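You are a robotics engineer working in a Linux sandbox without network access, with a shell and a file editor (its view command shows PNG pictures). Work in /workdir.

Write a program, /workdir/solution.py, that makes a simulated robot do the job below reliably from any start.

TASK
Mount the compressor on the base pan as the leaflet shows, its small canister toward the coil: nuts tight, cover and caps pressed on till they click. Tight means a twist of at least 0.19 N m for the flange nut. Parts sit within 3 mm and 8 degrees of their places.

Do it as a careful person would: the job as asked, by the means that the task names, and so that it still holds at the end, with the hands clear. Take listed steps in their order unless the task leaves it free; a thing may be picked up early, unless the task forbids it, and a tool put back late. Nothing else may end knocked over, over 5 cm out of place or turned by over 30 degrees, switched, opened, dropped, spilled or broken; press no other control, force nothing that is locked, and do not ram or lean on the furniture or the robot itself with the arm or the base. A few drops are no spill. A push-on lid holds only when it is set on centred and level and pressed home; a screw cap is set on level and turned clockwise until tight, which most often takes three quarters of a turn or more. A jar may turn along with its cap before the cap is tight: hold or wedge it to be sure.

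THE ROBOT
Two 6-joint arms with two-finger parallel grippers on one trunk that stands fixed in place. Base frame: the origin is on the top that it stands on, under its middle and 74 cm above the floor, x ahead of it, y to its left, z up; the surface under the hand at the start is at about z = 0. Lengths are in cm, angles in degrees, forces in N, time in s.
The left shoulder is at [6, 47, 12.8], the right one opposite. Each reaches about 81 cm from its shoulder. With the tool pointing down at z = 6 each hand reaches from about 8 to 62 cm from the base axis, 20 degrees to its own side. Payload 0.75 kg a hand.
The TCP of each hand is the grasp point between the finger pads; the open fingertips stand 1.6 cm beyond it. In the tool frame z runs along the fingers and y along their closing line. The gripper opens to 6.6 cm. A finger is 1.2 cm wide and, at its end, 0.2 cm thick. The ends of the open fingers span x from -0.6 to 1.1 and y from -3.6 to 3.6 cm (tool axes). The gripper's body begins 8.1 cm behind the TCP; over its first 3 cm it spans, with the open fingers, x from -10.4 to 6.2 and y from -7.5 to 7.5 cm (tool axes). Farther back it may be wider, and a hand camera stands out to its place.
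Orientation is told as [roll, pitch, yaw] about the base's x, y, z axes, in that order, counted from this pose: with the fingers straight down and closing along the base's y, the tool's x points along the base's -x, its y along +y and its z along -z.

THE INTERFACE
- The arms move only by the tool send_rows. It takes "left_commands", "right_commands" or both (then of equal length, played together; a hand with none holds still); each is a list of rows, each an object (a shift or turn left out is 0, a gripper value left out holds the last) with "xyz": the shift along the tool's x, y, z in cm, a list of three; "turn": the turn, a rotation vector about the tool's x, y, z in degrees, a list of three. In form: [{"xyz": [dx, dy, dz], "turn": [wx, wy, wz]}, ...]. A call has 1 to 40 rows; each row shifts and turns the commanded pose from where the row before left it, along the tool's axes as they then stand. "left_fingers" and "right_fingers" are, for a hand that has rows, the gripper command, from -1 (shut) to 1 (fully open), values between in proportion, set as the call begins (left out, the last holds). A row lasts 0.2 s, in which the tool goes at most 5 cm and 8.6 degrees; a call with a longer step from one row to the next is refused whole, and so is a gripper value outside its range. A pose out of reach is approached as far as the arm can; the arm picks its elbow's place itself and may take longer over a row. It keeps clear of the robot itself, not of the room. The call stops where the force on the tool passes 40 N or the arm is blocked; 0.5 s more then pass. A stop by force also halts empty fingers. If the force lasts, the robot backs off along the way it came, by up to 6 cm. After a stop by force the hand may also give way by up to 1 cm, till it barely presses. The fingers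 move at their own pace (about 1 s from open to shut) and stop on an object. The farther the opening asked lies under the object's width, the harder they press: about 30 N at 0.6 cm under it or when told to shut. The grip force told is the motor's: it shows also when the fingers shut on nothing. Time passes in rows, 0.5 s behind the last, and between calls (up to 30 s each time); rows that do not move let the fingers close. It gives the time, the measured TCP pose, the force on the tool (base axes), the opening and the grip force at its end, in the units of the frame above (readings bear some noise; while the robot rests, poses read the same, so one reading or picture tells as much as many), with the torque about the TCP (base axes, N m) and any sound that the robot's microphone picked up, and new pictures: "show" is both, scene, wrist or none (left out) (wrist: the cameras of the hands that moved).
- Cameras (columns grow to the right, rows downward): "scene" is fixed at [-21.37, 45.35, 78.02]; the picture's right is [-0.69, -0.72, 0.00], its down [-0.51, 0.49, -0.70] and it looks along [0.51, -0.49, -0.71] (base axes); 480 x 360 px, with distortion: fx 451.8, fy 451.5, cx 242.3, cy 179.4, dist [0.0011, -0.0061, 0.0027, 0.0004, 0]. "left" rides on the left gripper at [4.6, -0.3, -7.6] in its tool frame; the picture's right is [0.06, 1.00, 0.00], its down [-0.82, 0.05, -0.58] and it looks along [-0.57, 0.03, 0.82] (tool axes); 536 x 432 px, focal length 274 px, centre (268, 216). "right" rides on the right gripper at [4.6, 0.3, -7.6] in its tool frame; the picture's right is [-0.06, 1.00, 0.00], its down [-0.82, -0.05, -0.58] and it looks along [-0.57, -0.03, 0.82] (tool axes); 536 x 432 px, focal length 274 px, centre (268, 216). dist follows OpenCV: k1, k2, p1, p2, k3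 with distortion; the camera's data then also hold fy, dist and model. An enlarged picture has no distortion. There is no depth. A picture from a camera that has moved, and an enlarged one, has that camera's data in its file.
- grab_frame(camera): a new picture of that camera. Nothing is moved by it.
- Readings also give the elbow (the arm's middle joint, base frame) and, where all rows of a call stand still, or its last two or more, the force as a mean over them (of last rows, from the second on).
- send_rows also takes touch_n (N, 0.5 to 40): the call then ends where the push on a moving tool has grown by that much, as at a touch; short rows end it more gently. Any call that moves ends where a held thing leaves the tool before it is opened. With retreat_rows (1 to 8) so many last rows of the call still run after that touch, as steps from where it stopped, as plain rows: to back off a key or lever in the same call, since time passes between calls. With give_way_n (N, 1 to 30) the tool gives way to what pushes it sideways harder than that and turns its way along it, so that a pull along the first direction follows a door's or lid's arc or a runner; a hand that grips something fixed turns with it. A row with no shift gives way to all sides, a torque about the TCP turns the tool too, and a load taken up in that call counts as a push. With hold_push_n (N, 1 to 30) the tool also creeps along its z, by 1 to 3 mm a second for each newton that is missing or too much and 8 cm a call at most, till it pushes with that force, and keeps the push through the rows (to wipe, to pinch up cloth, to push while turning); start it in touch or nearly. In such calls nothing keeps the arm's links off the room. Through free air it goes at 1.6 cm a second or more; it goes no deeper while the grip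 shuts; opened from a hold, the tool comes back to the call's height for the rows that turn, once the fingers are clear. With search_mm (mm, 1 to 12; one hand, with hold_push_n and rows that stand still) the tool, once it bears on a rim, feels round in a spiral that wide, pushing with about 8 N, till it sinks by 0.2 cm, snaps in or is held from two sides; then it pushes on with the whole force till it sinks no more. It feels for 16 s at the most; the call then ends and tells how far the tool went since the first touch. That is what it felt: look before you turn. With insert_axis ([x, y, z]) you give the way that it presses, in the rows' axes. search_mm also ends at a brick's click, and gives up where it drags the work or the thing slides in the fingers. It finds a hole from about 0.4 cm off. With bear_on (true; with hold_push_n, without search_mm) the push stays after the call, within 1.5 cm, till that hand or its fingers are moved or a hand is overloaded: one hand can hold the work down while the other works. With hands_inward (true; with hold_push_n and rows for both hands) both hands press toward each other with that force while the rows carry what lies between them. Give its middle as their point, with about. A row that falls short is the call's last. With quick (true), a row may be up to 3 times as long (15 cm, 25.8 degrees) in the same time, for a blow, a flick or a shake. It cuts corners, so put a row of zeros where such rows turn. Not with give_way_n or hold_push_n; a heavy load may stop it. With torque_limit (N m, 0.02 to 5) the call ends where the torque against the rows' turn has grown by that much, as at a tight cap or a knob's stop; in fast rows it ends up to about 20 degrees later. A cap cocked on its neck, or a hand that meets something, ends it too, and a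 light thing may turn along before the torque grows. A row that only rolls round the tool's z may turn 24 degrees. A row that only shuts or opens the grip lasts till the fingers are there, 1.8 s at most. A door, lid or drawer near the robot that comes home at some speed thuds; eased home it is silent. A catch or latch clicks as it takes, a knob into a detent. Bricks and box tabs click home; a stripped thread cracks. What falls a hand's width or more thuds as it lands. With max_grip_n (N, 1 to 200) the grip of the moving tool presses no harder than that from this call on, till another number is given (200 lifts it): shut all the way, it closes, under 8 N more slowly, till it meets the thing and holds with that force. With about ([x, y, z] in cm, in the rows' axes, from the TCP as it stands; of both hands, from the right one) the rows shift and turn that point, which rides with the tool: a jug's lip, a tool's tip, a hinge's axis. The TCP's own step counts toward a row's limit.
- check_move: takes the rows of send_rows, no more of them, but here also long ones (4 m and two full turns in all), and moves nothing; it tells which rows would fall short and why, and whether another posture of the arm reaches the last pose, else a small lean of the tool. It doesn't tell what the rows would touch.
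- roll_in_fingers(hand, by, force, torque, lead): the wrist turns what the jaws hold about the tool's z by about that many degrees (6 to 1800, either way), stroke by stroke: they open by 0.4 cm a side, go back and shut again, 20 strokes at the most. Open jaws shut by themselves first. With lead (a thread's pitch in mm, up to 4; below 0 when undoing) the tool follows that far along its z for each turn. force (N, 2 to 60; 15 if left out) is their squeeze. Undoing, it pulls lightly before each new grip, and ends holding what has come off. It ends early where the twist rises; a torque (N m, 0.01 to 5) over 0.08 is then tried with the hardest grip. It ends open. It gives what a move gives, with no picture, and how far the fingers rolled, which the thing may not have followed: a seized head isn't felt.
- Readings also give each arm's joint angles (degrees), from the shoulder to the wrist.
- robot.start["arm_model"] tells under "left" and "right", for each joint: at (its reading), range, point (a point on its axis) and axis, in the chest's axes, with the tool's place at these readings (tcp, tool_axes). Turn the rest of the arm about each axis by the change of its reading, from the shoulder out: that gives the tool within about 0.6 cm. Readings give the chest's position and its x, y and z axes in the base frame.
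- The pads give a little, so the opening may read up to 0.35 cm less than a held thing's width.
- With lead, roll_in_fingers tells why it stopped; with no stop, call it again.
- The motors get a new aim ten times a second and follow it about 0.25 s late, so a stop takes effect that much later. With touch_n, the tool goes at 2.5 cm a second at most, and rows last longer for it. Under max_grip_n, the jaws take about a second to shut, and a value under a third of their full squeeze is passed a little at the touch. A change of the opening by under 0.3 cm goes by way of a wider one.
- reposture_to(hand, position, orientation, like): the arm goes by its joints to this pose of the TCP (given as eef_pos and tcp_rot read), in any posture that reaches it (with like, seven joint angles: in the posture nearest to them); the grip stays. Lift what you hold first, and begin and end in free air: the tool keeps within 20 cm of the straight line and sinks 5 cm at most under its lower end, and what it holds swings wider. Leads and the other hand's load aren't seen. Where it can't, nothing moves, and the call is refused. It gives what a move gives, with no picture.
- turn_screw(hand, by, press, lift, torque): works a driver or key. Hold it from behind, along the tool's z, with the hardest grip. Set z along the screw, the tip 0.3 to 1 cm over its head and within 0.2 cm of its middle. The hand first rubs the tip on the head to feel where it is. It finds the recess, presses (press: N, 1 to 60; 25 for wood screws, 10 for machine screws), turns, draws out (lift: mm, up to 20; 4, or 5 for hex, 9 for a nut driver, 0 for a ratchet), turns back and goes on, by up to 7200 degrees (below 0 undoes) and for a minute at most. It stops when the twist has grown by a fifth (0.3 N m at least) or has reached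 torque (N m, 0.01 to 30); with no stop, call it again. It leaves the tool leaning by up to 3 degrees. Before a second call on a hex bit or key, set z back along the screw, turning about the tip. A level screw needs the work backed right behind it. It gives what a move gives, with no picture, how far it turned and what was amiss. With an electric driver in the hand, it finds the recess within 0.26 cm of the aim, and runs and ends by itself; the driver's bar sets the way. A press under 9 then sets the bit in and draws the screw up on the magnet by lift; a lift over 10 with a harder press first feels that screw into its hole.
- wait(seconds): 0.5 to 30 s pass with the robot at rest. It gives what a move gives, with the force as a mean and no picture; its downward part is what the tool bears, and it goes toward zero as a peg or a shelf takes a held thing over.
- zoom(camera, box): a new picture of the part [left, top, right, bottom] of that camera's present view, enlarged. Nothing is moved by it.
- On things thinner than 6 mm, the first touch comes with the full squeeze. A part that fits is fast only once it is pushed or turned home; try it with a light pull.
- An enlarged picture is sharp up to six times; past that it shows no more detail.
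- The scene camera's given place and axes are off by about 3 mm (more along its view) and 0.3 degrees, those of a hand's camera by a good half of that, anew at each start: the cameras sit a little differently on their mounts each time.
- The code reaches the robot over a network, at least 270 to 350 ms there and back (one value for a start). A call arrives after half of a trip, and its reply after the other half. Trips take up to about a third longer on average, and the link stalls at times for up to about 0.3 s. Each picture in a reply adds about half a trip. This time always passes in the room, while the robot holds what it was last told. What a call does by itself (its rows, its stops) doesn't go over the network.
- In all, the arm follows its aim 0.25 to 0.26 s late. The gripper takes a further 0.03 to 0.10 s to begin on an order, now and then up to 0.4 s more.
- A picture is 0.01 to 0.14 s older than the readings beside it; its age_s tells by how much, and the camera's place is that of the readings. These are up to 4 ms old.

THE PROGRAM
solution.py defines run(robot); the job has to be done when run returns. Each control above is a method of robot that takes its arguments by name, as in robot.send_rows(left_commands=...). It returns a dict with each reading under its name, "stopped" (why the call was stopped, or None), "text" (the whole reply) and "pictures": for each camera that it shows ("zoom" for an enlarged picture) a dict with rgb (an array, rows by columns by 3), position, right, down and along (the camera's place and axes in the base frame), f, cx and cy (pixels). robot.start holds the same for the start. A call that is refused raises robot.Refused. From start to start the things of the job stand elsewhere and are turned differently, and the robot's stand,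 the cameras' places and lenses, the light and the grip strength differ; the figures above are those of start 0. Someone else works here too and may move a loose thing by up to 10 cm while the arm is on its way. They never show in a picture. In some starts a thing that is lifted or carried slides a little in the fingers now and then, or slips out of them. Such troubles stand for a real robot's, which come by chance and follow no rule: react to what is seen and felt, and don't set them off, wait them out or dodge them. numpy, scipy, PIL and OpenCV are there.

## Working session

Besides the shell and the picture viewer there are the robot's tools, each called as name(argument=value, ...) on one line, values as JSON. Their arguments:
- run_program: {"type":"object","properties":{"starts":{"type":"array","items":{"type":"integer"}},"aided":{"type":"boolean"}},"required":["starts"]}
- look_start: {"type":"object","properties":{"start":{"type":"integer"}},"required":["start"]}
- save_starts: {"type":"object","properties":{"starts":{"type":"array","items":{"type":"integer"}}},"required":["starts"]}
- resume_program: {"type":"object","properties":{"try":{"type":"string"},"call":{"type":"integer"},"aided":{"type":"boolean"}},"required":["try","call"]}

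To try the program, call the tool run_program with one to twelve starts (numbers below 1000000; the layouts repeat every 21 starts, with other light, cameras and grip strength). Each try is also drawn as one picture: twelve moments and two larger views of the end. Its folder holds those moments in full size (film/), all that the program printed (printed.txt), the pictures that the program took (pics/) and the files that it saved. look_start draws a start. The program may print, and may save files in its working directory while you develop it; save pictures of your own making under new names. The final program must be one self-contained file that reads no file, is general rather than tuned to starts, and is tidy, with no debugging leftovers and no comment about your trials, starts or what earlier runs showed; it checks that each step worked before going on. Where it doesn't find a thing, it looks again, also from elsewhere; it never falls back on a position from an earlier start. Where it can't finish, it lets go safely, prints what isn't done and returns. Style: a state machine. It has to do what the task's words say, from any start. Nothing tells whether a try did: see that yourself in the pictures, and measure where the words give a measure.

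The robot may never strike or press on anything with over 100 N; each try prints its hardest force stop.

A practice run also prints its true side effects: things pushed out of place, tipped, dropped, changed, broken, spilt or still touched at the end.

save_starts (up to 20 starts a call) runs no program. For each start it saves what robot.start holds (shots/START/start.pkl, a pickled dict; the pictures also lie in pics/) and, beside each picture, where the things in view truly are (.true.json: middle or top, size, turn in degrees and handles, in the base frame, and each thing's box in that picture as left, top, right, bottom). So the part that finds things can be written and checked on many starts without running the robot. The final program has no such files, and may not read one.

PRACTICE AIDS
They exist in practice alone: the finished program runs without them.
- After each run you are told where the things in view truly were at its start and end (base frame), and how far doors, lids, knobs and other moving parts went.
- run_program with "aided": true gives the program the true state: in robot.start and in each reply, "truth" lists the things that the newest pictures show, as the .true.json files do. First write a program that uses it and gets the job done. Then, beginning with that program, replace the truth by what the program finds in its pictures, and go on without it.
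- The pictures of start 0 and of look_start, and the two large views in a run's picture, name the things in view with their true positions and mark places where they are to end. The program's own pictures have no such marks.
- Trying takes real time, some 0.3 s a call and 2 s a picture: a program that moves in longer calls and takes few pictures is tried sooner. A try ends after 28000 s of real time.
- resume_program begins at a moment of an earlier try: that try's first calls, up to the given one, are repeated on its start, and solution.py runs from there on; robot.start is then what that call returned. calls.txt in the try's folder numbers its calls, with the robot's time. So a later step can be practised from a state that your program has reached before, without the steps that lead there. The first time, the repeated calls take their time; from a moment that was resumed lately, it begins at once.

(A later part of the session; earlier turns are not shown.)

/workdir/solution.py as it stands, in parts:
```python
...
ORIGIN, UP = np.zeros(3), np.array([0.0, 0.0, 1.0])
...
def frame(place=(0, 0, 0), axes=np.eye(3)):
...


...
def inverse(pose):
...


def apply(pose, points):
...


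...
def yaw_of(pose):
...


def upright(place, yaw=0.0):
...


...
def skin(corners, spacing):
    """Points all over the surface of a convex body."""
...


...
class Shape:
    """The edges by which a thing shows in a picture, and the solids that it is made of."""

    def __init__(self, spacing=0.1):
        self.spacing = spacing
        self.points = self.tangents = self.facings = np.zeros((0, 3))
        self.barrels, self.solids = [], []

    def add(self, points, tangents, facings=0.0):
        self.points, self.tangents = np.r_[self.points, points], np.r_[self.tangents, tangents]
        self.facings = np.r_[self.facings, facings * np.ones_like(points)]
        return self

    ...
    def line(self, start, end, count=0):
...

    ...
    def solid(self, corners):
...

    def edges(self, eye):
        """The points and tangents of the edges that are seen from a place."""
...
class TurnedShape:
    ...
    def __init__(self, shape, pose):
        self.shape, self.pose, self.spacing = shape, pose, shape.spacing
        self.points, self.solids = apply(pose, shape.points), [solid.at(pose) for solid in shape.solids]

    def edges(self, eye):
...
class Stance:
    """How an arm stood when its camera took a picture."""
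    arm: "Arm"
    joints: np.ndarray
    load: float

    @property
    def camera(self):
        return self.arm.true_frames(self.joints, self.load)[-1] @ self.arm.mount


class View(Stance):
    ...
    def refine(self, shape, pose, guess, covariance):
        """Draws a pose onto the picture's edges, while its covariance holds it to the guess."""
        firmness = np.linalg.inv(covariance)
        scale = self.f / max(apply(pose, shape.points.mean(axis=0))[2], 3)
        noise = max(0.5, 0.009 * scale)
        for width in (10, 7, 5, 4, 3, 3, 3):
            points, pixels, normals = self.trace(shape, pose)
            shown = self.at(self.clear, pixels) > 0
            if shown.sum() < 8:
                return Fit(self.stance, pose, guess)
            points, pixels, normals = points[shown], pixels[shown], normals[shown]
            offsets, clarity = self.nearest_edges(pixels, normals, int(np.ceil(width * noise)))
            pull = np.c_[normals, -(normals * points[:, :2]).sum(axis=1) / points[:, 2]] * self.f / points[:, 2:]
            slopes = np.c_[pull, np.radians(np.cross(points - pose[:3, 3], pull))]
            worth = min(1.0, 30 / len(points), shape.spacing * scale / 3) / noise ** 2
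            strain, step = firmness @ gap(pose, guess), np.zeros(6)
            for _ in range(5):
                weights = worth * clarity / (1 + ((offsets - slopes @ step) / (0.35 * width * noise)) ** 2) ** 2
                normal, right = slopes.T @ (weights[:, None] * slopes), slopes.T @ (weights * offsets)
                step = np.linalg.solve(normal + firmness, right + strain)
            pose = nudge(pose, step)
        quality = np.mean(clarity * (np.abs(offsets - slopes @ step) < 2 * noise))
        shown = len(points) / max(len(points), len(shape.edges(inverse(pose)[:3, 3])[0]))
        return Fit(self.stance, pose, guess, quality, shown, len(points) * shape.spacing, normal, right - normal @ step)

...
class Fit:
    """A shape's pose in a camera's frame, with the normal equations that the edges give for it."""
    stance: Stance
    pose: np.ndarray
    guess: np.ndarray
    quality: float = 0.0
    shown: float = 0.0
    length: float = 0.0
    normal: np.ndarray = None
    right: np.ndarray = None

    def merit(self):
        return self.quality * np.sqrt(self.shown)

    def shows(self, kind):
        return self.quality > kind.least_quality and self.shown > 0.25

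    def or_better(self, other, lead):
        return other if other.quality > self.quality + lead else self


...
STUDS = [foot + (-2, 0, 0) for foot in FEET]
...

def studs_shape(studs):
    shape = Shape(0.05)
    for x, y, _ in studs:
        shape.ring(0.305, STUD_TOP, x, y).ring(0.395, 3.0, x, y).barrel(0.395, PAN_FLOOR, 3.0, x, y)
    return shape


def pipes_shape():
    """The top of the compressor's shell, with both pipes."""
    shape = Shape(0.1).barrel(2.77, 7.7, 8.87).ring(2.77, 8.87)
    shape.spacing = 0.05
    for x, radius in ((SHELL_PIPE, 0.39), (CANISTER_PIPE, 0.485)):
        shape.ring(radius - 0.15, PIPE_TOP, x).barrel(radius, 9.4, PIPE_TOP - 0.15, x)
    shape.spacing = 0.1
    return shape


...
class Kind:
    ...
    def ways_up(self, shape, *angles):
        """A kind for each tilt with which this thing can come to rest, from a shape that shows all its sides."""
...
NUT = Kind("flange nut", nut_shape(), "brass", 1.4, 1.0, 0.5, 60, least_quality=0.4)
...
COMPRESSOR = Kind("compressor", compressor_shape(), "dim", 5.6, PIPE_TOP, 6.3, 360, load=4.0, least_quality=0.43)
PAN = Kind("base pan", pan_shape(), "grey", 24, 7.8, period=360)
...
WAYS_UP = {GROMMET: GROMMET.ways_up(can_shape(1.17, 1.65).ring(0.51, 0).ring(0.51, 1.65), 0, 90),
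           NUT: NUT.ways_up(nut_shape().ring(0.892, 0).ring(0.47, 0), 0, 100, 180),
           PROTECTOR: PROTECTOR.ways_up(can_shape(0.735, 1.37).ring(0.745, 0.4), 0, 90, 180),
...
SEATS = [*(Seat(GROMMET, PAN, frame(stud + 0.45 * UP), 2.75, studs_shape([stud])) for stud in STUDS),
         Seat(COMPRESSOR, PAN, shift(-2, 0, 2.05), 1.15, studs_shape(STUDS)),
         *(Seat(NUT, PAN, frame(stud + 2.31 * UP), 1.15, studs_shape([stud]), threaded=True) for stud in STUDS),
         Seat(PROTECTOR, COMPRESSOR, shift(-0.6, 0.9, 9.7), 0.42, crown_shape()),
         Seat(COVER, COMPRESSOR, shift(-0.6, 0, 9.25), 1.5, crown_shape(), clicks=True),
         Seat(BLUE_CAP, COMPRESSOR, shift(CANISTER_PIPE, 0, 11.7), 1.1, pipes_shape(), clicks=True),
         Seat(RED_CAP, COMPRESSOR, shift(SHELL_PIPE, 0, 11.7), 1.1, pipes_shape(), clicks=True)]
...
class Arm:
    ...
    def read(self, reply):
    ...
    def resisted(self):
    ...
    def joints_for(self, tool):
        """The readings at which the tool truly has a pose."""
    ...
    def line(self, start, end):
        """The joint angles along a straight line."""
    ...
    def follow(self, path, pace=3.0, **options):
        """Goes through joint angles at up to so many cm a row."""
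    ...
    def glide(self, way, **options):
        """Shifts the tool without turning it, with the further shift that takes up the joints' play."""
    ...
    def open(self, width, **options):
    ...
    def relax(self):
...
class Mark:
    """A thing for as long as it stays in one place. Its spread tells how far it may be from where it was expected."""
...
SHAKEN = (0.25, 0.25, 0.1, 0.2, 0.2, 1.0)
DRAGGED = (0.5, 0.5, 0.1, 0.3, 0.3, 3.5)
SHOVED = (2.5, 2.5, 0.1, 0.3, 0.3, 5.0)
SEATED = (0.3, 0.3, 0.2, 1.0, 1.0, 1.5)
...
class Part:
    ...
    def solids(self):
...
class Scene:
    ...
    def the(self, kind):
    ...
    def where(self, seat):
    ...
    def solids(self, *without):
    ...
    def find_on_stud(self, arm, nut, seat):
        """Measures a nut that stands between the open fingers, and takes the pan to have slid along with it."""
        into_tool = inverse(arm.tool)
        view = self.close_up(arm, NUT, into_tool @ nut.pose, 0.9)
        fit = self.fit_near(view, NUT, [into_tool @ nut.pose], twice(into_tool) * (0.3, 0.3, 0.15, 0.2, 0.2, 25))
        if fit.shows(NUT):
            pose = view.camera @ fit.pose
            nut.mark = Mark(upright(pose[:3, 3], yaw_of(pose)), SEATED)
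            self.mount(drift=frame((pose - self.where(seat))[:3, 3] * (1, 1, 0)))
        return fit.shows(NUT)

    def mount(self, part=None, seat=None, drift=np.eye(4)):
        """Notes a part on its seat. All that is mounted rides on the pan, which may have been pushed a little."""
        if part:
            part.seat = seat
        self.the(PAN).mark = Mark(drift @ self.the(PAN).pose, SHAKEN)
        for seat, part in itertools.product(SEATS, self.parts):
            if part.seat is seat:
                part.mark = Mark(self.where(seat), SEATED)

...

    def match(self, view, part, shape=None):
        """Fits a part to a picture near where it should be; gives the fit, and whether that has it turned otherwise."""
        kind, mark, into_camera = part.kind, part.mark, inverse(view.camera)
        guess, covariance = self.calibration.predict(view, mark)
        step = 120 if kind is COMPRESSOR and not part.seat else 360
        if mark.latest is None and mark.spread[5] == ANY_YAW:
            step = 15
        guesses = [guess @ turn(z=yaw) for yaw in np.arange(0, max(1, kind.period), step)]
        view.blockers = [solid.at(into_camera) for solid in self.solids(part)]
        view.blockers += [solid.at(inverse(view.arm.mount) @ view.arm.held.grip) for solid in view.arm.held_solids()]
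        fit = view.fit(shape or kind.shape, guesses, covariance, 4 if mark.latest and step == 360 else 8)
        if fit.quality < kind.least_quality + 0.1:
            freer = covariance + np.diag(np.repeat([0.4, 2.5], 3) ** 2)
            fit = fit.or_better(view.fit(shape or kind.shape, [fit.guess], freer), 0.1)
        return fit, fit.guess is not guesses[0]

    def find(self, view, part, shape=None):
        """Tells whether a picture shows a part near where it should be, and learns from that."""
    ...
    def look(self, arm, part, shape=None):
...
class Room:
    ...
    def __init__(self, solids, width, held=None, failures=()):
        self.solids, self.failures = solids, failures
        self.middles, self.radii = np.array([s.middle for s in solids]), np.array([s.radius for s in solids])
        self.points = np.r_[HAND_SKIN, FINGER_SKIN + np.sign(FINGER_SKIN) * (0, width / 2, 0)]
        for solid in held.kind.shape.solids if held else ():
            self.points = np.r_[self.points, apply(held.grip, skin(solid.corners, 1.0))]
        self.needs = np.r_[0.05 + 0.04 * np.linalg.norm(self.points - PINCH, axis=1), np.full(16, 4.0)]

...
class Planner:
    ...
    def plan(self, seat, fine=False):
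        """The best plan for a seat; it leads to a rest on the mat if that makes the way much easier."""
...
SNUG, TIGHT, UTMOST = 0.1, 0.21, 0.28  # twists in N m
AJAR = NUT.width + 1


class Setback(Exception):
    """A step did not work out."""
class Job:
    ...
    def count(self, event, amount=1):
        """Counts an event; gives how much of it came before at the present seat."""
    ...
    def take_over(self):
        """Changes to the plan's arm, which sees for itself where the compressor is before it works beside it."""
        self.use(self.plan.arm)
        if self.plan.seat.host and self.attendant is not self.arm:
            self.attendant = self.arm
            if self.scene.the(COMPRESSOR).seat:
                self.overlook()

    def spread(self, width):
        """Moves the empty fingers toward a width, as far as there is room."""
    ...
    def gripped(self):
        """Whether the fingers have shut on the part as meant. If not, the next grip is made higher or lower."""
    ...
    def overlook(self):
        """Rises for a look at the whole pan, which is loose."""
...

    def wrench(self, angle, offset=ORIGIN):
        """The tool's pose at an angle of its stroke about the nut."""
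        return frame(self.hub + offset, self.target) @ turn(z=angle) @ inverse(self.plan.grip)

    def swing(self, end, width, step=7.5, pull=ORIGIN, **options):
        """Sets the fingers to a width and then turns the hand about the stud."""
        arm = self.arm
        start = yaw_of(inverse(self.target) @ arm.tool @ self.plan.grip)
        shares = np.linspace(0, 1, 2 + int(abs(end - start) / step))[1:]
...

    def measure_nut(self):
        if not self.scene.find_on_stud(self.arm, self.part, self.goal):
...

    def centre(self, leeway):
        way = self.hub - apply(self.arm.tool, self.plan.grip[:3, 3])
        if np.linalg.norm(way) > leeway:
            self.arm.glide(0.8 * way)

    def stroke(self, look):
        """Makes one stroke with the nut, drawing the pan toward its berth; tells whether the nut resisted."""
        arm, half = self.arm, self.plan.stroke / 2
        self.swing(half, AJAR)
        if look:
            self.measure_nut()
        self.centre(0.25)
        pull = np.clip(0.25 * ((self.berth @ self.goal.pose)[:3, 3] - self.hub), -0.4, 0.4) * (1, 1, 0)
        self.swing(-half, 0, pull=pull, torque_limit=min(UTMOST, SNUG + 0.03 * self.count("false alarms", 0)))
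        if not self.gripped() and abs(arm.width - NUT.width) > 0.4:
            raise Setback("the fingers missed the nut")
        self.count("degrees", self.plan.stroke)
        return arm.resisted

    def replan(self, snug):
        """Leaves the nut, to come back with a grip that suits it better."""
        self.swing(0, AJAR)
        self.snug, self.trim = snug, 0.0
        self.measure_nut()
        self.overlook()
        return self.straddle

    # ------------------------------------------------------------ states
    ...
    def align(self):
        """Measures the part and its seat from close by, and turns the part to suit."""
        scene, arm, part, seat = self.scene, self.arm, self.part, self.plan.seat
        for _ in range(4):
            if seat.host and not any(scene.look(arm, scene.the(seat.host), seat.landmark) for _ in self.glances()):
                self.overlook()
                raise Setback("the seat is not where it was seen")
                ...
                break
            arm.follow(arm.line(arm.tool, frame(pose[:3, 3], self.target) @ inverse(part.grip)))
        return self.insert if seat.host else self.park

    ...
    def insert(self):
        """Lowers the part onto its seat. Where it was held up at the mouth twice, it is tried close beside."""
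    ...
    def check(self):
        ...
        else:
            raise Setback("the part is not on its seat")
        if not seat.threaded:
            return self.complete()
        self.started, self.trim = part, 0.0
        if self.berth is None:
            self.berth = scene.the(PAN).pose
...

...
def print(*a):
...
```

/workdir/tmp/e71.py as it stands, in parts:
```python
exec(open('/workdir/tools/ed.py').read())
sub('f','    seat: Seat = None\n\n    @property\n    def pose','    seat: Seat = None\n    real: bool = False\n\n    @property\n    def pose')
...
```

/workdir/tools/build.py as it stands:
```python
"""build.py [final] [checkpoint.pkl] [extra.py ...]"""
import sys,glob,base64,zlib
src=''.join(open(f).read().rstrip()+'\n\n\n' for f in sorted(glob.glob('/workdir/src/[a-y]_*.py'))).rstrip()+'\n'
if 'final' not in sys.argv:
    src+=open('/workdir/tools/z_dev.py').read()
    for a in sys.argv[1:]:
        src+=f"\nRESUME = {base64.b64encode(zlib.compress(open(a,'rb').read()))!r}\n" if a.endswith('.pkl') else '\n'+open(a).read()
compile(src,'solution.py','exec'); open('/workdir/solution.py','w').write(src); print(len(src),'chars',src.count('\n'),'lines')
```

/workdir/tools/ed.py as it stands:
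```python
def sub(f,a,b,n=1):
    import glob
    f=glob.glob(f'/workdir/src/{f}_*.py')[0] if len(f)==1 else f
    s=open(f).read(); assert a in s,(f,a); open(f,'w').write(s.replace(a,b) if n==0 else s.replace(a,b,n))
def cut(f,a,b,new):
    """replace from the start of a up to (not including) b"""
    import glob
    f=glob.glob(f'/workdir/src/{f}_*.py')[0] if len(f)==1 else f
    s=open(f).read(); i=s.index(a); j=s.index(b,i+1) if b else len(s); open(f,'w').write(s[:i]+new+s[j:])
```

```bash
cd /workdir && rm -rf tmp/src_060 && cp -r src tmp/src_060 && cat > tmp/e1.py <<'EOF'
exec(open('/workdir/tools/ed.py').read())
# 1: first strokes bear down
cut('h','    def swing(self','    def measure_nut','''    def swing(self, end, width, step=7.5, offset=ORIGIN, pull=ORIGIN, **options):
        """Sets the fingers to a width and then turns the hand about the stud; a pull builds up on the way."""
        arm = self.arm
        start = yaw_of(inverse(self.target) @ arm.tool @ self.plan.grip)
        shares = np.linspace(0, 1, 2 + int(abs(end - start) / step))[1:]
        path = [arm.joints_for(self.wrench(start + share * (end - start), offset + share * pull)) for share in shares]
        arm.follow([arm.joints] * 2 + path, width=width, **options)
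        if width:
            arm.lead = arm.slack

''')
cut('h','    def stroke(self','    def replan','''    def stroke(self, look):
        """Makes one stroke with the nut and tells whether it resisted.

        The first strokes bear down on the nut till its thread has caught; the later ones draw the pan to its berth.
        """
        arm, half = self.arm, self.plan.stroke / 2
        self.swing(half, AJAR)
        if look:
            self.measure_nut()
        self.centre(0.25)
        limit = min(UTMOST, SNUG + 0.03 * self.count("false alarms", 0))
        if self.count("degrees", self.plan.stroke) < CAUGHT:
            self.swing(-half, 0, offset=-(0.3 + max(0, self.way_to_hub[2])) * UP, torque_limit=limit)
            arm.relax()
        else:
            pull = np.clip(0.25 * ((self.berth @ self.goal.pose)[:3, 3] - self.hub), -0.4, 0.4) * (1, 1, 0)
            self.swing(-half, 0, pull=pull, torque_limit=limit)
        if not self.gripped() and abs(arm.width - NUT.width) > 0.4:
            raise Setback("the fingers missed the nut")
        return arm.resisted

''')
sub('h','''    def wrench(self''','''    @property
    def way_to_hub(self):
        return self.hub - apply(self.arm.tool, self.plan.grip[:3, 3])

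    def wrench(self''')
sub('h','''        way = self.hub - apply(self.arm.tool, self.plan.grip[:3, 3])
        if np.linalg.norm(way) > leeway:
            self.arm.glide(0.8 * way)''','''        if np.linalg.norm(self.way_to_hub) > leeway:
            self.arm.glide(0.8 * self.way_to_hub)''')
sub('h','AJAR = NUT.width + 1\n','AJAR = NUT.width + 1\nCAUGHT = 100  # the turn after which a nut holds on its thread\n')
sub('h','''        self.started, self.trim = part, 0.0
''','''        self.started, self.trim, self.counts[seat, "degrees"] = part, 0.0, 0
''')
# 2
sub('c','NUT: NUT.ways_up(','NUT: replace(NUT, width=1.78).ways_up(')
# 3
sub('g','skin(solid.corners, 1.0)','skin(solid.corners, 0.5)')
# 4
cut('f','    def mount(self','    def match(self','''    def mount(self, part=None, seat=None, drift=ORIGIN):
        """Notes a part on its seat. All that is mounted rides on the pan, which may have been pushed a little."""
        pan, compressor = self.the(PAN), self.the(COMPRESSOR)
        pose = pan.pose
        if compressor and compressor.seat and not pan.mark.latest:
            place = (*compressor.pose[:2, 3], self.where(compressor.seat)[2, 3])
            pose = upright(place, yaw_of(compressor.pose)) @ inverse(compressor.seat.pose)
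        pan.mark = Mark(frame(drift) @ pose, SHAKEN)
        if part:
            part.seat = seat
        for seat, part in itertools.product(SEATS, self.parts):
            if part.seat is seat:
                part.mark = Mark(self.where(seat), SEATED)

    def follow_pan(self, arm):
        """Measures where the pan has got to, by the compressor on it or by its own edges."""
        self.mount()
        view, pan, compressor = self.view(arm), self.the(PAN), self.the(COMPRESSOR)
        part = compressor if compressor and compressor.seat else pan
        for spread in (DRAGGED, SHOVED, DRAGGED):
            part.mark = Mark(part.pose, spread)
            pan.real = self.find(view, part)
            if pan.real and part.mark.latest.quality > part.kind.least_quality + 0.15:
                break
        self.mount()

''')
sub('f','self.mount(drift=frame((pose - self.where(seat))[:3, 3] * (1, 1, 0)))','self.mount(drift=(pose - self.where(seat))[:3, 3] * (1, 1, 0))')
# 5
sub('h','''            arm.follow(arm.line(arm.tool, frame(pose[:3, 3], self.target) @ inverse(part.grip)))
''','''            if not arm.follow(arm.line(arm.tool, frame(pose[:3, 3], self.target) @ inverse(part.grip))):
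                raise Setback("the arm was stopped over the seat")
''')
sub('h','''        else:
            raise Setback("the part is not on its seat")''','''        else:
            self.overlook()
            raise Setback("the part is not on its seat")''')
# 6
sub('b','''    """The edges by which a thing shows in a picture, and the solids that it is made of."""

    def __init__(self, spacing=0.1):
        self.spacing = spacing''','''    """The edges by which a thing shows in a picture, the least share of them that will do, and its solids."""

    def __init__(self, spacing=0.1, least_share=0.25):
        self.spacing, self.least_share = spacing, least_share''')
sub('b','self.shape, self.pose, self.spacing = shape, pose, shape.spacing','self.shape, self.pose, self.spacing, self.least_share = shape, pose, shape.spacing, shape.least_share')
sub('b','len(shape.edges(inverse(pose)[:3, 3])[0]))\n','len(shape.edges(inverse(pose)[:3, 3])[0])) / shape.least_share\n')
sub('b','    shown: float = 0.0\n','    shown: float = 0.0  # how much is in sight, counted in the least that will do\n')
sub('b','self.shown > 0.25','self.shown > 1')
sub('c','''def studs_shape(studs):
    shape = Shape(0.05)''','''def studs_shape(studs, least_share=0.25):
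    shape = Shape(0.05, least_share)''')
sub('c','studs_shape(STUDS)','studs_shape(STUDS, 0.16)')
sub('c','''def pipes_shape():
    """The top of the compressor's shell, with both pipes."""
    shape = Shape(0.1)''','''def pipes_shape(least_share=0.25):
    """The top of the compressor's shell, with both pipes."""
    shape = Shape(0.1, least_share)''')
sub('c','1.1, pipes_shape(), clicks','1.1, pipes_shape(0.135), clicks',0)
sub('h','''        scene, arm, part, seat = self.scene, self.arm, self.part, self.plan.seat
        for _ in range(4):''','''        scene, arm, part, seat = self.scene, self.arm, self.part, self.plan.seat
        if seat.host and part.kind is COMPRESSOR:
            scene.look(arm, scene.the(PAN))
        for _ in range(4):''')
EOF
python3 tmp/e1.py && python3 tools/build.py final && python3 tools/lint.py | tail -5; awk 'length>120' src/*.py
cat > exp/stop_comp.py <<'EOF'
MAXSET = 30
def STOP(job, name): return name == "choose" and job.scene.the(COMPRESSOR) and job.scene.the(COMPRESSOR).seat
EOF
cat > exp/stop_2rd.py <<'EOF'
MAXSET = 30
_N = [0]
def STOP(job, name):
    _N[0] += name in ("run_down", "recover")
    return _N[0] > 2
EOF
python3 - <<'EOF'
import time,sys
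sys.path.insert(0,'/workdir')
import solution as S, numpy as np
for k in (S.COMPRESSOR,S.COVER,S.NUT,S.GROMMET):
    for sp in (1.0,0.5):
        t=time.time(); n=sum(len(S.skin(s.corners,sp)) for s in k.shape.solids); print(k.name,sp,n,time.time()-t)
print(len(S.HAND_SKIN),len(S.FINGER_SKIN))
EOF
```

```text
101817 chars 2099 lines
unused local spread solids
unused local inspect room
unused local inspect facing
unused: ['args', 'with_traceback', 'add_note']
lines 2101 over 130: 0
compressor 1.0 774 0.015119791030883789
compressor 0.5 2311 0.05929994583129883
terminal cover 1.0 50 0.0006268024444580078
terminal cover 0.5 290 0.0016391277313232422
flange nut 1.0 69 0.0011906623840332031
flange nut 0.5 103 0.002187967300415039
grommet 1.0 58 0.000993490219116211
grommet 0.5 114 0.0025153160095214844
564 454
```

```bash
cd /workdir && python3 tools/build.py runs/060_start83/ck_0772_run_down.pkl exp/stop_2rd.py
```

```text
678324 chars 2212 lines
```

resume_program(try="060_start83", call=772)

```text
start 83: the program ran to its end; ended at 1746 s after 31 calls; force stops 0; side effects: cp nut1 is still touched; picture: runs/061_start83/film.png
truly, at the start (base frame, cm): compressor middle [7.3, 19.5, 6.4], turned -138.0 degrees; rubber grommet middle [28.7, -15.0, 0.8], turned 166.0 degrees; rubber grommet middle [9.5, -19.2, 0.8], turned -93.0 degrees; rubber grommet middle [46.6, -37.7, 0.8], turned 93.0 degrees; overload protector middle [52.5, 22.3, 0.7], turned 46.0 degrees; flange nut middle [38.9, -18.5, 0.5], turned -106.0 degrees; flange nut middle [17.0, -34.0, 0.5], turned -65.0 degrees; flange nut middle [18.2, -25.4, 0.5], turned -160.0 degrees; terminal cover middle [26.6, 42.7, 1.2], turned 167.0 degrees; red pipe cap middle [48.4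, 23.8, 0.8], turned -179.0 degrees; blue pipe cap middle [28.6, 32.3, 0.8], turned 3.0 degrees; base pan middle [31.0, 0.0, 3.9], turned -90.0 degrees; leaflet middle [56.2, -10.3, 13.3], turned -98.0 degrees; nut driver middle [33.0, -39.0, 9.3], turned -90.0 degrees
truly, at the end (base frame, cm): compressor middle [27.9, 0.6, 8.7], turned -87.0 degrees; rubber grommet middle [30.9, 5.7, 1.5], turned 28.0 degrees; rubber grommet middle [22.5, 0.3, 1.5], turned 156.0 degrees; overload protector middle [52.5, 22.3, 0.7], turned 46.0 degrees; flange nut middle [32.7, -16.9, 0.5], turned -106.0 degrees; flange nut middle [22.5, 0.2, 3.5], turned -101.0 degrees; flange nut middle [30.9, 5.8, 3.1], turned 64.0 degrees; terminal cover middle [26.6, 42.7, 1.2], turned 167.0 degrees; red pipe cap middle [48.4, 23.8, 0.8], turned -179.0 degrees; blue pipe cap middle [28.6, 32.3, 0.8], turned 3.0 degrees; base pan middle [30.3, 0.7, 3.9], turned -86.0 degrees; nut driver middle [33.0, -39.0, 9.3], turned -90.0 degrees; leaflet middle [56.2, -10.3, 13.3], turned -98.0 degrees
```

```bash
cd /workdir; tools/mv 061_start83 772 790 | cut -c1-200; W=170 tools/lgu 061_start83; python3 tools/build.py runs/060_start81/ck_0590_run_down.pkl exp/stop_2rd.py
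```

```text
773 l rows8 [0.88 0.89 -0.21 20.9 -1. -40.7 ] {'left_fingers': -0.2727272727272727} pos[22.34 -0.67 5.13] F[-2.5 13.4 -0.6] T[0.0 -0.06 -0.13] w2.38 g0.0
 swing 45.0 at 44.8 e [0.16 -0.16 0.14]
776 l rows1 [0.05 -0.67 -0.62 0. 0. 0. ] pos[22.11 -0.44 4.82] F[2.7 -14.1 -1.0] T[-0.09 -0.05 -0.16] w2.38 g0.0
 glide [-0.13 0.16 -0.13] went [-0.23 0.25 -0.32 0.61 0.03 0.46] lead [-0.17 -0.62 0.3 -0.18 0.13 -0.3 ]
777 l rows15 [-0.26 -1.08 0.64 -44.4 2.1 79.6 ] {'torque_limit': 0.1 'left_fingers': -1.0} pos[21.88 0.63 4.66] F[-0.1 -7.5 0.2] T[0.1 -0.06 0.11] w1.56 g25.0
 swing -45.0 at -45.0 e [-0.01 0.01 -0.14]
778 l rows3 [-0.15 0.3 0.03 0. 0. 0.2 ] pos[21.89 0.64 4.65] F[1.5 -3.8 -0.1] T[-0.01 0.04 -0.09] w1.56 g24.7
779 l rows14 [0.83 1.18 0.38 44.8 -2.5 -79.6 ] {'left_fingers': -0.2727272727272727} pos[22.17 -0.34 5.05] F[-0.9 12.5 -0.2] T[0.02 -0.01 -0.09] w2.39 g0.0
 swing 45.0 at 45.0 e [-0.01 0.18 0.08]
780 l rows15 [-0.22 -1.53 -0.25 -44.9 1.8 79.5 ] {'torque_limit': 0.1 'left_fingers': -1.0} pos[21.91 0.56 4.89] F[0.4 -9.0 -0.2] T[0.15 -0.1 0.09] w1.38 g24.9
 swing -45.0 at -45.1 e [0.02 -0.06 0.09]
781 l rows3 [0.14 0.32 0.02 -0.1 0.4 0.1 ] pos[21.9 0.59 4.89] F[1.2 1.5 -1.9] T[-0.11 0.11 -0.13] w1.38 g26.0
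782 l rows15 [0.65 1.17 0.54 44.6 -2.7 -79.8 ] {'left_fingers': -0.2727272727272727} pos[22.13 -0.58 4.99] F[-2.4 13.8 0.5] T[-0.03 -0.06 -0.08] w2.4 g0.1
 swing 45.0 at 44.8 e [-0.04 -0.06 0.02]
783 l rows15 [0.29 -1.6 -0.38 -44.4 1.8 79.5 ] {'torque_limit': 0.1 'left_fingers': -1.0} pos[21.77 0.71 4.87] F[-1.1 -5.8 -0.8] T[0.19 -0.06 0.15] w1.22 g24.9
 swing -45.0 at -44.6 e [-0.13 0.12 0.06]
784 l rows14 [0.8 1.52 0.88 44. -2.2 -79.5 ] {'left_fingers': -0.2727272727272727} pos[22.48 -0.64 5.1] F[-2.2 13.9 -0.1] T[-0.09 0.02 -0.13] w2.43 g0.0
 swing 45.0 at 44.8 e [0.29 -0.15 0.12]
785 l rows1 [0. -0.72 -0.75 0. 0. 0. ] pos[22.08 -0.46 4.92] F[2.3 -13.6 -1.4] T[-0.03 -0.06 -0.11] w2.43 g0.0
 glide [-0.24 0.12 -0.03] went [-0.4 0.18 -0.18 0.49 -0.09 0.55] lead [-0.08 -0.56 0.29 -0.21 0.13 -0.07]
786 l rows15 [0.16 -1.02 0.33 -44.5 2.2 79.4 ] {'torque_limit': 0.1 'left_fingers': -1.0} pos[21.85 0.64 4.77] F[-1.1 -5.6 -0.5] T[0.21 -0.08 0.1] w1.42 g25.5
 swing -45.0 at -45.1 e [-0.05 0.04 -0.04]
787 l rows15 [0.75 1.49 0.74 44.3 -2.3 -79.9 ] {'left_fingers': -0.2727272727272727} pos[22.5 -0.63 5.25] F[-1.1 12.7 -0.5] T[-0.05 -0.01 -0.07] w2.38 g0.1
 swing 45.0 at 44.8 e [0.32 -0.13 0.27]
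788 l rows1 [-0.13 -0.73 -0.54 0. 0. 0. ] pos[22.25 -0.64 5.24] F[2.7 -7.9 1.0] T[-0.08 -0.01 -0.13] w2.38 g0.0
 glide [-0.26 0.11 -0.15] went [-0.25 -0.01 -0.01 -0.05 0.08 0.6 ] lead [-0.31 -0.48 1.14 -0.04 -0.16 -0.46]
789 l rows15 [0.04 -1.26 0.55 -44.2 2.4 79.7 ] {'torque_limit': 0.1 'left_fingers': -1.0} pos[21.82 0.69 5.08] F[-2.3 -3.1 2.5] T[0.18 -0.09 0.11] w1.2 g24.9
 swing -45.0 at -44.9 e [-0.08 0.09 0.27]
790 l rows14 [0.66 1.56 1.05 44.3 -2.5 -79.7 ] {'left_fingers': -0.2727272727272727} pos[22.5 -0.56 4.59] F[-1.4 13.4 0.1] T[-0.02 -0.04 -0.1] w2.39 g0.0
 swing 45.0 at 45.1 e [0.32 -0.03 -0.38]
[772] STATE run_down flange nut left w2.83 cost5.4 stroke90 lean29 to seat5
[775] fit flange nut q0.87 s4.00 at[22.24 -0.09 2.98] yaw-116.6 tilt0.1 
[789] STATE run_down flange nut left w1.2 cost5.4 stroke90 lean29 to seat5
[792] fit flange nut q0.87 s3.81 at[22.19 -0.04 2.86] yaw-160.1 tilt0.0 
[803] STATE run_down flange nut left w1.41 cost5.4 stroke90 lean29 to seat5
744892 chars 2212 lines
```

resume_program(try="060_start81", call=590)

```text
start 81: the program ran to its end; ended at 1256 s after 27 calls; force stops 0; side effects: cp nut2 is still touched; picture: runs/062_start81/film.png
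truly, at the start (base frame, cm): compressor middle [29.5, 12.6, 6.4], turned 108.0 degrees; rubber grommet middle [17.4, -8.5, 0.8], turned 7.0 degrees; rubber grommet middle [30.8, -26.6, 0.8], turned -84.0 degrees; rubber grommet middle [28.4, -47.6, 0.8], turned 97.0 degrees; overload protector middle [30.1, 30.7, 0.7], turned 82.0 degrees; flange nut middle [45.8, -23.0, 0.5], turned 106.0 degrees; flange nut middle [5.4, -25.1, 0.5], turned 11.0 degrees; flange nut middle [44.5, -40.8, 0.5], turned -166.0 degrees; terminal cover middle [10.7, 13.1, 1.2], turned 103.0 degrees; red pipe cap middle [40.9, 21.9, 0.8], turned 11.0 degrees; blue pipe cap middle [9.6, -8.4, 0.8], turned 111.0 degrees; base pan middle [31.0, -10.0, 3.9], turned -90.0 degrees; nut driver middle [33.0, -49.0, 9.3], turned -90.0 degrees; leaflet middle [64.6, -6.8, 13.3], turned -93.0 degrees
truly, at the end (base frame, cm): compressor middle [29.5, -9.7, 8.7], turned -91.0 degrees; rubber grommet middle [32.9, -4.7, 1.5], turned -159.0 degrees; overload protector middle [30.1, 30.7, 0.7], turned 82.0 degrees; flange nut middle [45.8, -23.0, 0.5], turned 106.0 degrees; flange nut middle [5.4, -25.1, 0.5], turned 11.0 degrees; flange nut middle [32.9, -4.7, 3.7], turned -1.0 degrees; terminal cover middle [10.7, 13.1, 1.2], turned 103.0 degrees; red pipe cap middle [40.9, 21.9, 0.8], turned 11.0 degrees; blue pipe cap middle [9.6, -8.4, 0.8], turned 111.0 degrees; base pan middle [31.9, -9.7, 3.9], turned -90.0 degrees; leaflet middle [64.6, -6.8, 13.3], turned -93.0 degrees
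```

```bash
cd /workdir; tools/mv 062_start81 590 604 | cut -c1-200; W=170 tools/lgu 062_start81; ls -t exp | head -20; ls runs | sed 's/_.*//' | uniq -c | tail -25 | tr '\n' ';'
```

```text
591 r rows5 [0.26 0.17 -1.25 7.8 -0.5 -19.3 ] {'right_fingers': -0.2727272727272727} pos[32.68 -4.19 5.13] F[7.0 13.3 -0.8] T[-0.01 0.07 -0.1] w2.42 g0.0
 swing 20.0 at 19.5 e [0. -0.01 -0.02]
594 r rows8 [-0.12 -0.86 1.31 -14.1 -0.4 38.4 ] {'torque_limit': 0.1 'right_fingers': -1.0} pos[33.23 -4.04 5.2] F[-6.5 -10.1 1.1] T[0.08 -0.03 0.11] w1.2 g33.1
 swing -20.0 at -19.6 e [0.08 0.18 0.03]
595 r rows3 [0.12 0.22 -0.89 0.4 -0.9 -0.9 ] pos[33.24 -4.04 5.2] F[1.6 3.8 -0.5] T[-0.07 0.06 -0.04] w1.2 g32.4
596 r rows8 [0.29 0.75 -0.34 13.7 0.8 -37.9 ] {'right_fingers': -0.2727272727272727} pos[32.65 -4.14 5.21] F[5.5 13.9 -0.2] T[-0.04 0.06 -0.1] w2.39 g0.2
 swing 20.0 at 19.9 e [-0.03 0.05 0.03]
597 r rows8 [-0.04 -0.86 1.38 -14.4 -0.1 38.5 ] {'torque_limit': 0.1 'right_fingers': -1.0} pos[33.16 -4.14 5.13] F[-8.9 -14.4 1.1] T[0.07 0.05 0.09] w1.37 g33.1
 swing -20.0 at -19.5 e [0.01 0.06 -0.03]
598 r rows3 [0.21 0.25 -0.77 0.6 -0.3 -0.9 ] pos[33.16 -4.14 5.13] F[3.4 6.6 1.6] T[-0.1 0.15 -0.05] w1.37 g32.8
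599 r rows8 [0.21 0.71 -0.44 13.5 0.2 -37.8 ] {'right_fingers': -0.2727272727272727} pos[32.71 -4.19 5.16] F[6.0 13.5 -1.3] T[-0.02 0.01 -0.09] w2.36 g0.1
 swing 20.0 at 20.0 e [0.03 0.01 -0.02]
600 r rows8 [-0.09 -0.82 1.32 -14.5 0.1 38.6 ] {'torque_limit': 0.1 'right_fingers': -1.0} pos[33.15 -4.19 5.11] F[-8.3 -13.8 2.3] T[0.02 -0.05 0.14] w1.25 g32.9
 swing -20.0 at -19.5 e [-0. 0.02 -0.05]
601 r rows3 [0.25 0.24 -0.75 0.5 -0.6 -0.9 ] pos[33.16 -4.19 5.11] F[3.3 5.5 0.0] T[-0.11 0.14 -0.05] w1.21 g32.9
602 r rows8 [0.14 0.71 -0.48 13.6 0.4 -37.8 ] {'right_fingers': -0.2727272727272727} pos[32.73 -4.22 5.17] F[6.4 12.8 -0.6] T[-0.05 0.08 -0.1] w2.42 g0.0
 swing 20.0 at 19.9 e [0.06 -0.02 -0.01]
603 r rows8 [-0.02 -0.83 1.02 -14.6 -0.1 38.5 ] {'torque_limit': 0.1 'right_fingers': -1.0} pos[33.08 -4.29 5.11] F[-5.2 -8.6 -0.2] T[-0.09 0.07 0.06] w1.33 g33.3
 swing -20.0 at -19.4 e [-0.08 -0.1 -0.05]
604 r rows8 [0.24 0.91 -1.01 14. -0.5 -38.2 ] {'right_fingers': -0.2727272727272727} pos[32.78 -4.12 5.26] F[5.3 13.0 -1.0] T[0.0 0.08 -0.07] w2.43 g0.0
 swing 20.0 at 19.5 e [0.1 0.08 0.08]
[590] STATE run_down flange nut right w2.82 cost10.7 stroke40 lean20 to seat4
[593] fit flange nut q0.79 s4.00 at[32.04 -5.78 3.06] yaw154.9 tilt0.1 
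[605] STATE run_down flange nut right w1.34 cost10.7 stroke40 lean20 to seat4
[608] fit flange nut q0.82 s4.00 at[32.1 -5.68 3.04] yaw111.7 tilt0.1 
[617] STATE run_down flange nut right w1.32 cost10.7 stroke40 lean20 to seat4
stop_2rd.py
stop_comp.py
max30.py
x.py
insp.py
tip1.py
drop.py
t1.py
twist.py
drv1.py
max12.py
surveyonly.py
quicknut.py
x8.py
x7.py
x6.py
x5.py
x4.py
x3.py
x2.py
      1 038;      1 039;     12 040;     12 041;     12 042;      1 043;      1 044;      1 045;      1 046;      1 047;     12 048;     11 049;      4 050;      1 051;      1 052;      1 053;      1 054;      1 055;      1 056;      1 057;     12 058;     12 059;     12 060;      1 061;      1 062;
```

```bash
cd /workdir && cat exp/tip1.py exp/drop.py; W=170 tools/lgu 060_start81 1296 1400 | grep -v "lower" | head -70
```

```text
# resume at the end of a drop run: right the given kinds, stop when each stands
MAXSET = 12
_choose = Job.choose
def open_seats(self): return TODO[:]
Scene.open_seats = open_seats
FRESH = set()
def choose(self):
    if not TODO: return None
    kind = TODO[0].kind
    if kind not in FRESH:
        FRESH.add(kind); self.scene.dropped.add(kind.name)
        for p in self.scene.loose(kind):
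            p.real = False
            if WHERE.get(kind.name) and apart(p.middle, WHERE[kind.name]) > 3: p.seat = "x"
    elif any(p.real and p.kind is kind for p in self.scene.loose(kind)):
        log("STANDS", kind.name); TODO.pop(0); return self.choose
    return _choose(self)
Job.choose = choose
WHERE = {}
MAXSET = 12
_rng = np.random.default_rng(5)
ORDER = [SEATS[i] for i in (4, 5, 6, 0, 1, 7, 8, 9, 10)]
DONE = []
def choose(self):
    if not ORDER: return None
    self.goal = ORDER.pop(0)
    parts = [p for p in self.scene.loose(self.goal.kind) if p not in DONE]
    if not parts: return self.choose
    DONE.append(parts[0]); pl = self.planner(parts[0])
    self.adopt(pl.direct(parts[0].pose, Seat(parts[0].kind, None, parts[0].pose)))
    return self.approach
Job.choose = choose
Planner.plan = lambda s, seat: s.direct(s.part.pose, Seat(s.kind, None, s.part.pose))
def carry(self):
    arm, part = self.arm, self.part
    rng = np.random.default_rng(int(arm.joints[0] * 1000) % 100000)
    rest = self.planner().rests([arm])[0].pose[:3, 3]
    h = rng.choice([7, 10, 18]); a = rng.uniform(0, 360); way = apply(turn(z=a), (6, 0, 0))
    base = upright(rest + h * UP, bearing(rest - arm.shoulder)) @ frame(axes=turn(z=-yaw_of(arm.tool @ turn(z=90)) - 90 + 180) @ arm.tool)
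    self.travel_to(frame(-way) @ base)
    path = arm.line(arm.tool, nudge(base, np.r_[way, 0, 0, 25]))[1::2]
    arm.follow(path, width=arm.width + 1)
    arm.let_go(6.6)
    self.travel_to(upright(rest + 16 * UP, bearing(rest - arm.shoulder)) @ shift(2) @ turn(y=180))
    self.scene.view(arm)
    c = [t for t in DEV.truth if part.kind.name.split()[-1] in t["name"] and part.kind.name.split()[0] in t["name"]]
    if c:
        t = min(c, key=lambda t: apart(t["centre"], rest))
        log("DROP", part.kind.name, h, t["centre"], "tilt", t["tilt"], "off", round(apart(t["centre"], rest), 1))
        part.mark = self.scene.standing(part.kind, frame(t["centre"]))
        self.scene.view(arm, apply(inverse(arm.tool @ arm.mount), [t["centre"]]), 3)
    else: log("DROP", part.kind.name, h, "unseen")
    return self.choose
Job.carry = carry
[1301] STATE choose flange nut left w6.57
[1301] STATE approach flange nut left w6.57 cost4.6 stroke0.0 lean-20 to seat6
[1308] fit compressor q0.74 s0.95 at[28.59 -10.13 2.31] yaw3.5 tilt0.1 
[1311] STATE inspect flange nut right w6.58
[1326] fit flange nut T180 q0.60 s1.00 at[29.5 -0.32 0.5 ] yaw26.3 tilt0.2 
[1326] STATE choose flange nut right w6.58
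[1326] STATE approach flange nut right w6.58 cost5.1 stroke0.0 lean29 to [45.47 53. 0.69]
[1334] fit flange nut T180 q0.97 s1.00 at[29.3 -0.45 0.35] yaw26.1 tilt0.1 
[1334] STATE grasp flange nut left w6.6 cost5.7 stroke0.0 lean29 to [45.47 53. 0.69]
[1338] fit flange nut T180 q0.96 s1.00 at[29.52 -0.32 0.47] yaw26.3 tilt0.2 
[1345] PRINT flange nut, grasp: the fingers missed the part
[1345] STATE recover flange nut left w1.6
[1348] STATE choose flange nut left w2.82
[1348] STATE approach flange nut left w2.82 cost5.1 stroke0.0 lean29 to [45.47 53. 0.69]
[1352] fit flange nut T180 q0.95 s1.00 at[29.61 -0.3 0.39] yaw26.2 tilt0.2 
[1352] STATE grasp flange nut left w6.59 cost5.8 stroke0.0 lean29 to [45.47 53. 0.69]
[1356] fit flange nut T180 q0.97 s1.00 at[29.6 -0.33 0.47] yaw26.3 tilt0.2 
[1362] PRINT flange nut, grasp: the fingers missed the part
[1362] STATE recover flange nut left w1.62
[1365] STATE choose flange nut left w2.8
[1365] STATE approach flange nut left w2.8 cost5.4 stroke0.0 lean-30 to [45.47 53. 0.69]
[1369] fit flange nut T180 q0.62 s0.82 at[29.5 -0.48 0.41] yaw26.3 tilt0.1 
[1369] STATE approach flange nut left w6.6 cost5.5 stroke0.0 lean20 to [40.47 -35. 0.69]
[1377] fit flange nut T180 q0.95 s1.00 at[29.56 -0.31 0.37] yaw26.3 tilt0.1 
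[1377] STATE approach flange nut right w6.59 cost6.0 stroke0.0 lean-30 to [45.47 53. 0.69]
[1385] fit flange nut T180 q0.61 s0.82 at[29.51 -0.41 0.42] yaw26.4 tilt0.2 
[1385] STATE grasp flange nut left w6.61 cost5.6 stroke0.0 lean-30 to [45.47 53. 0.69]
[1389] fit flange nut T180 q0.58 s0.93 at[29.51 -0.39 0.46] yaw26.0 tilt0.2 
[1395] PRINT flange nut, grasp: the fingers missed the part
[1395] STATE recover flange nut left w1.6
[1398] STATE choose flange nut left w2.81
[1398] STATE approach flange nut left w2.81 cost6.2 stroke0.0 lean-30 to [45.47 53. 0.69]
```

```bash
cd /workdir && python3 tools/build.py exp/max30.py
```

```text
108454 chars 2206 lines
```

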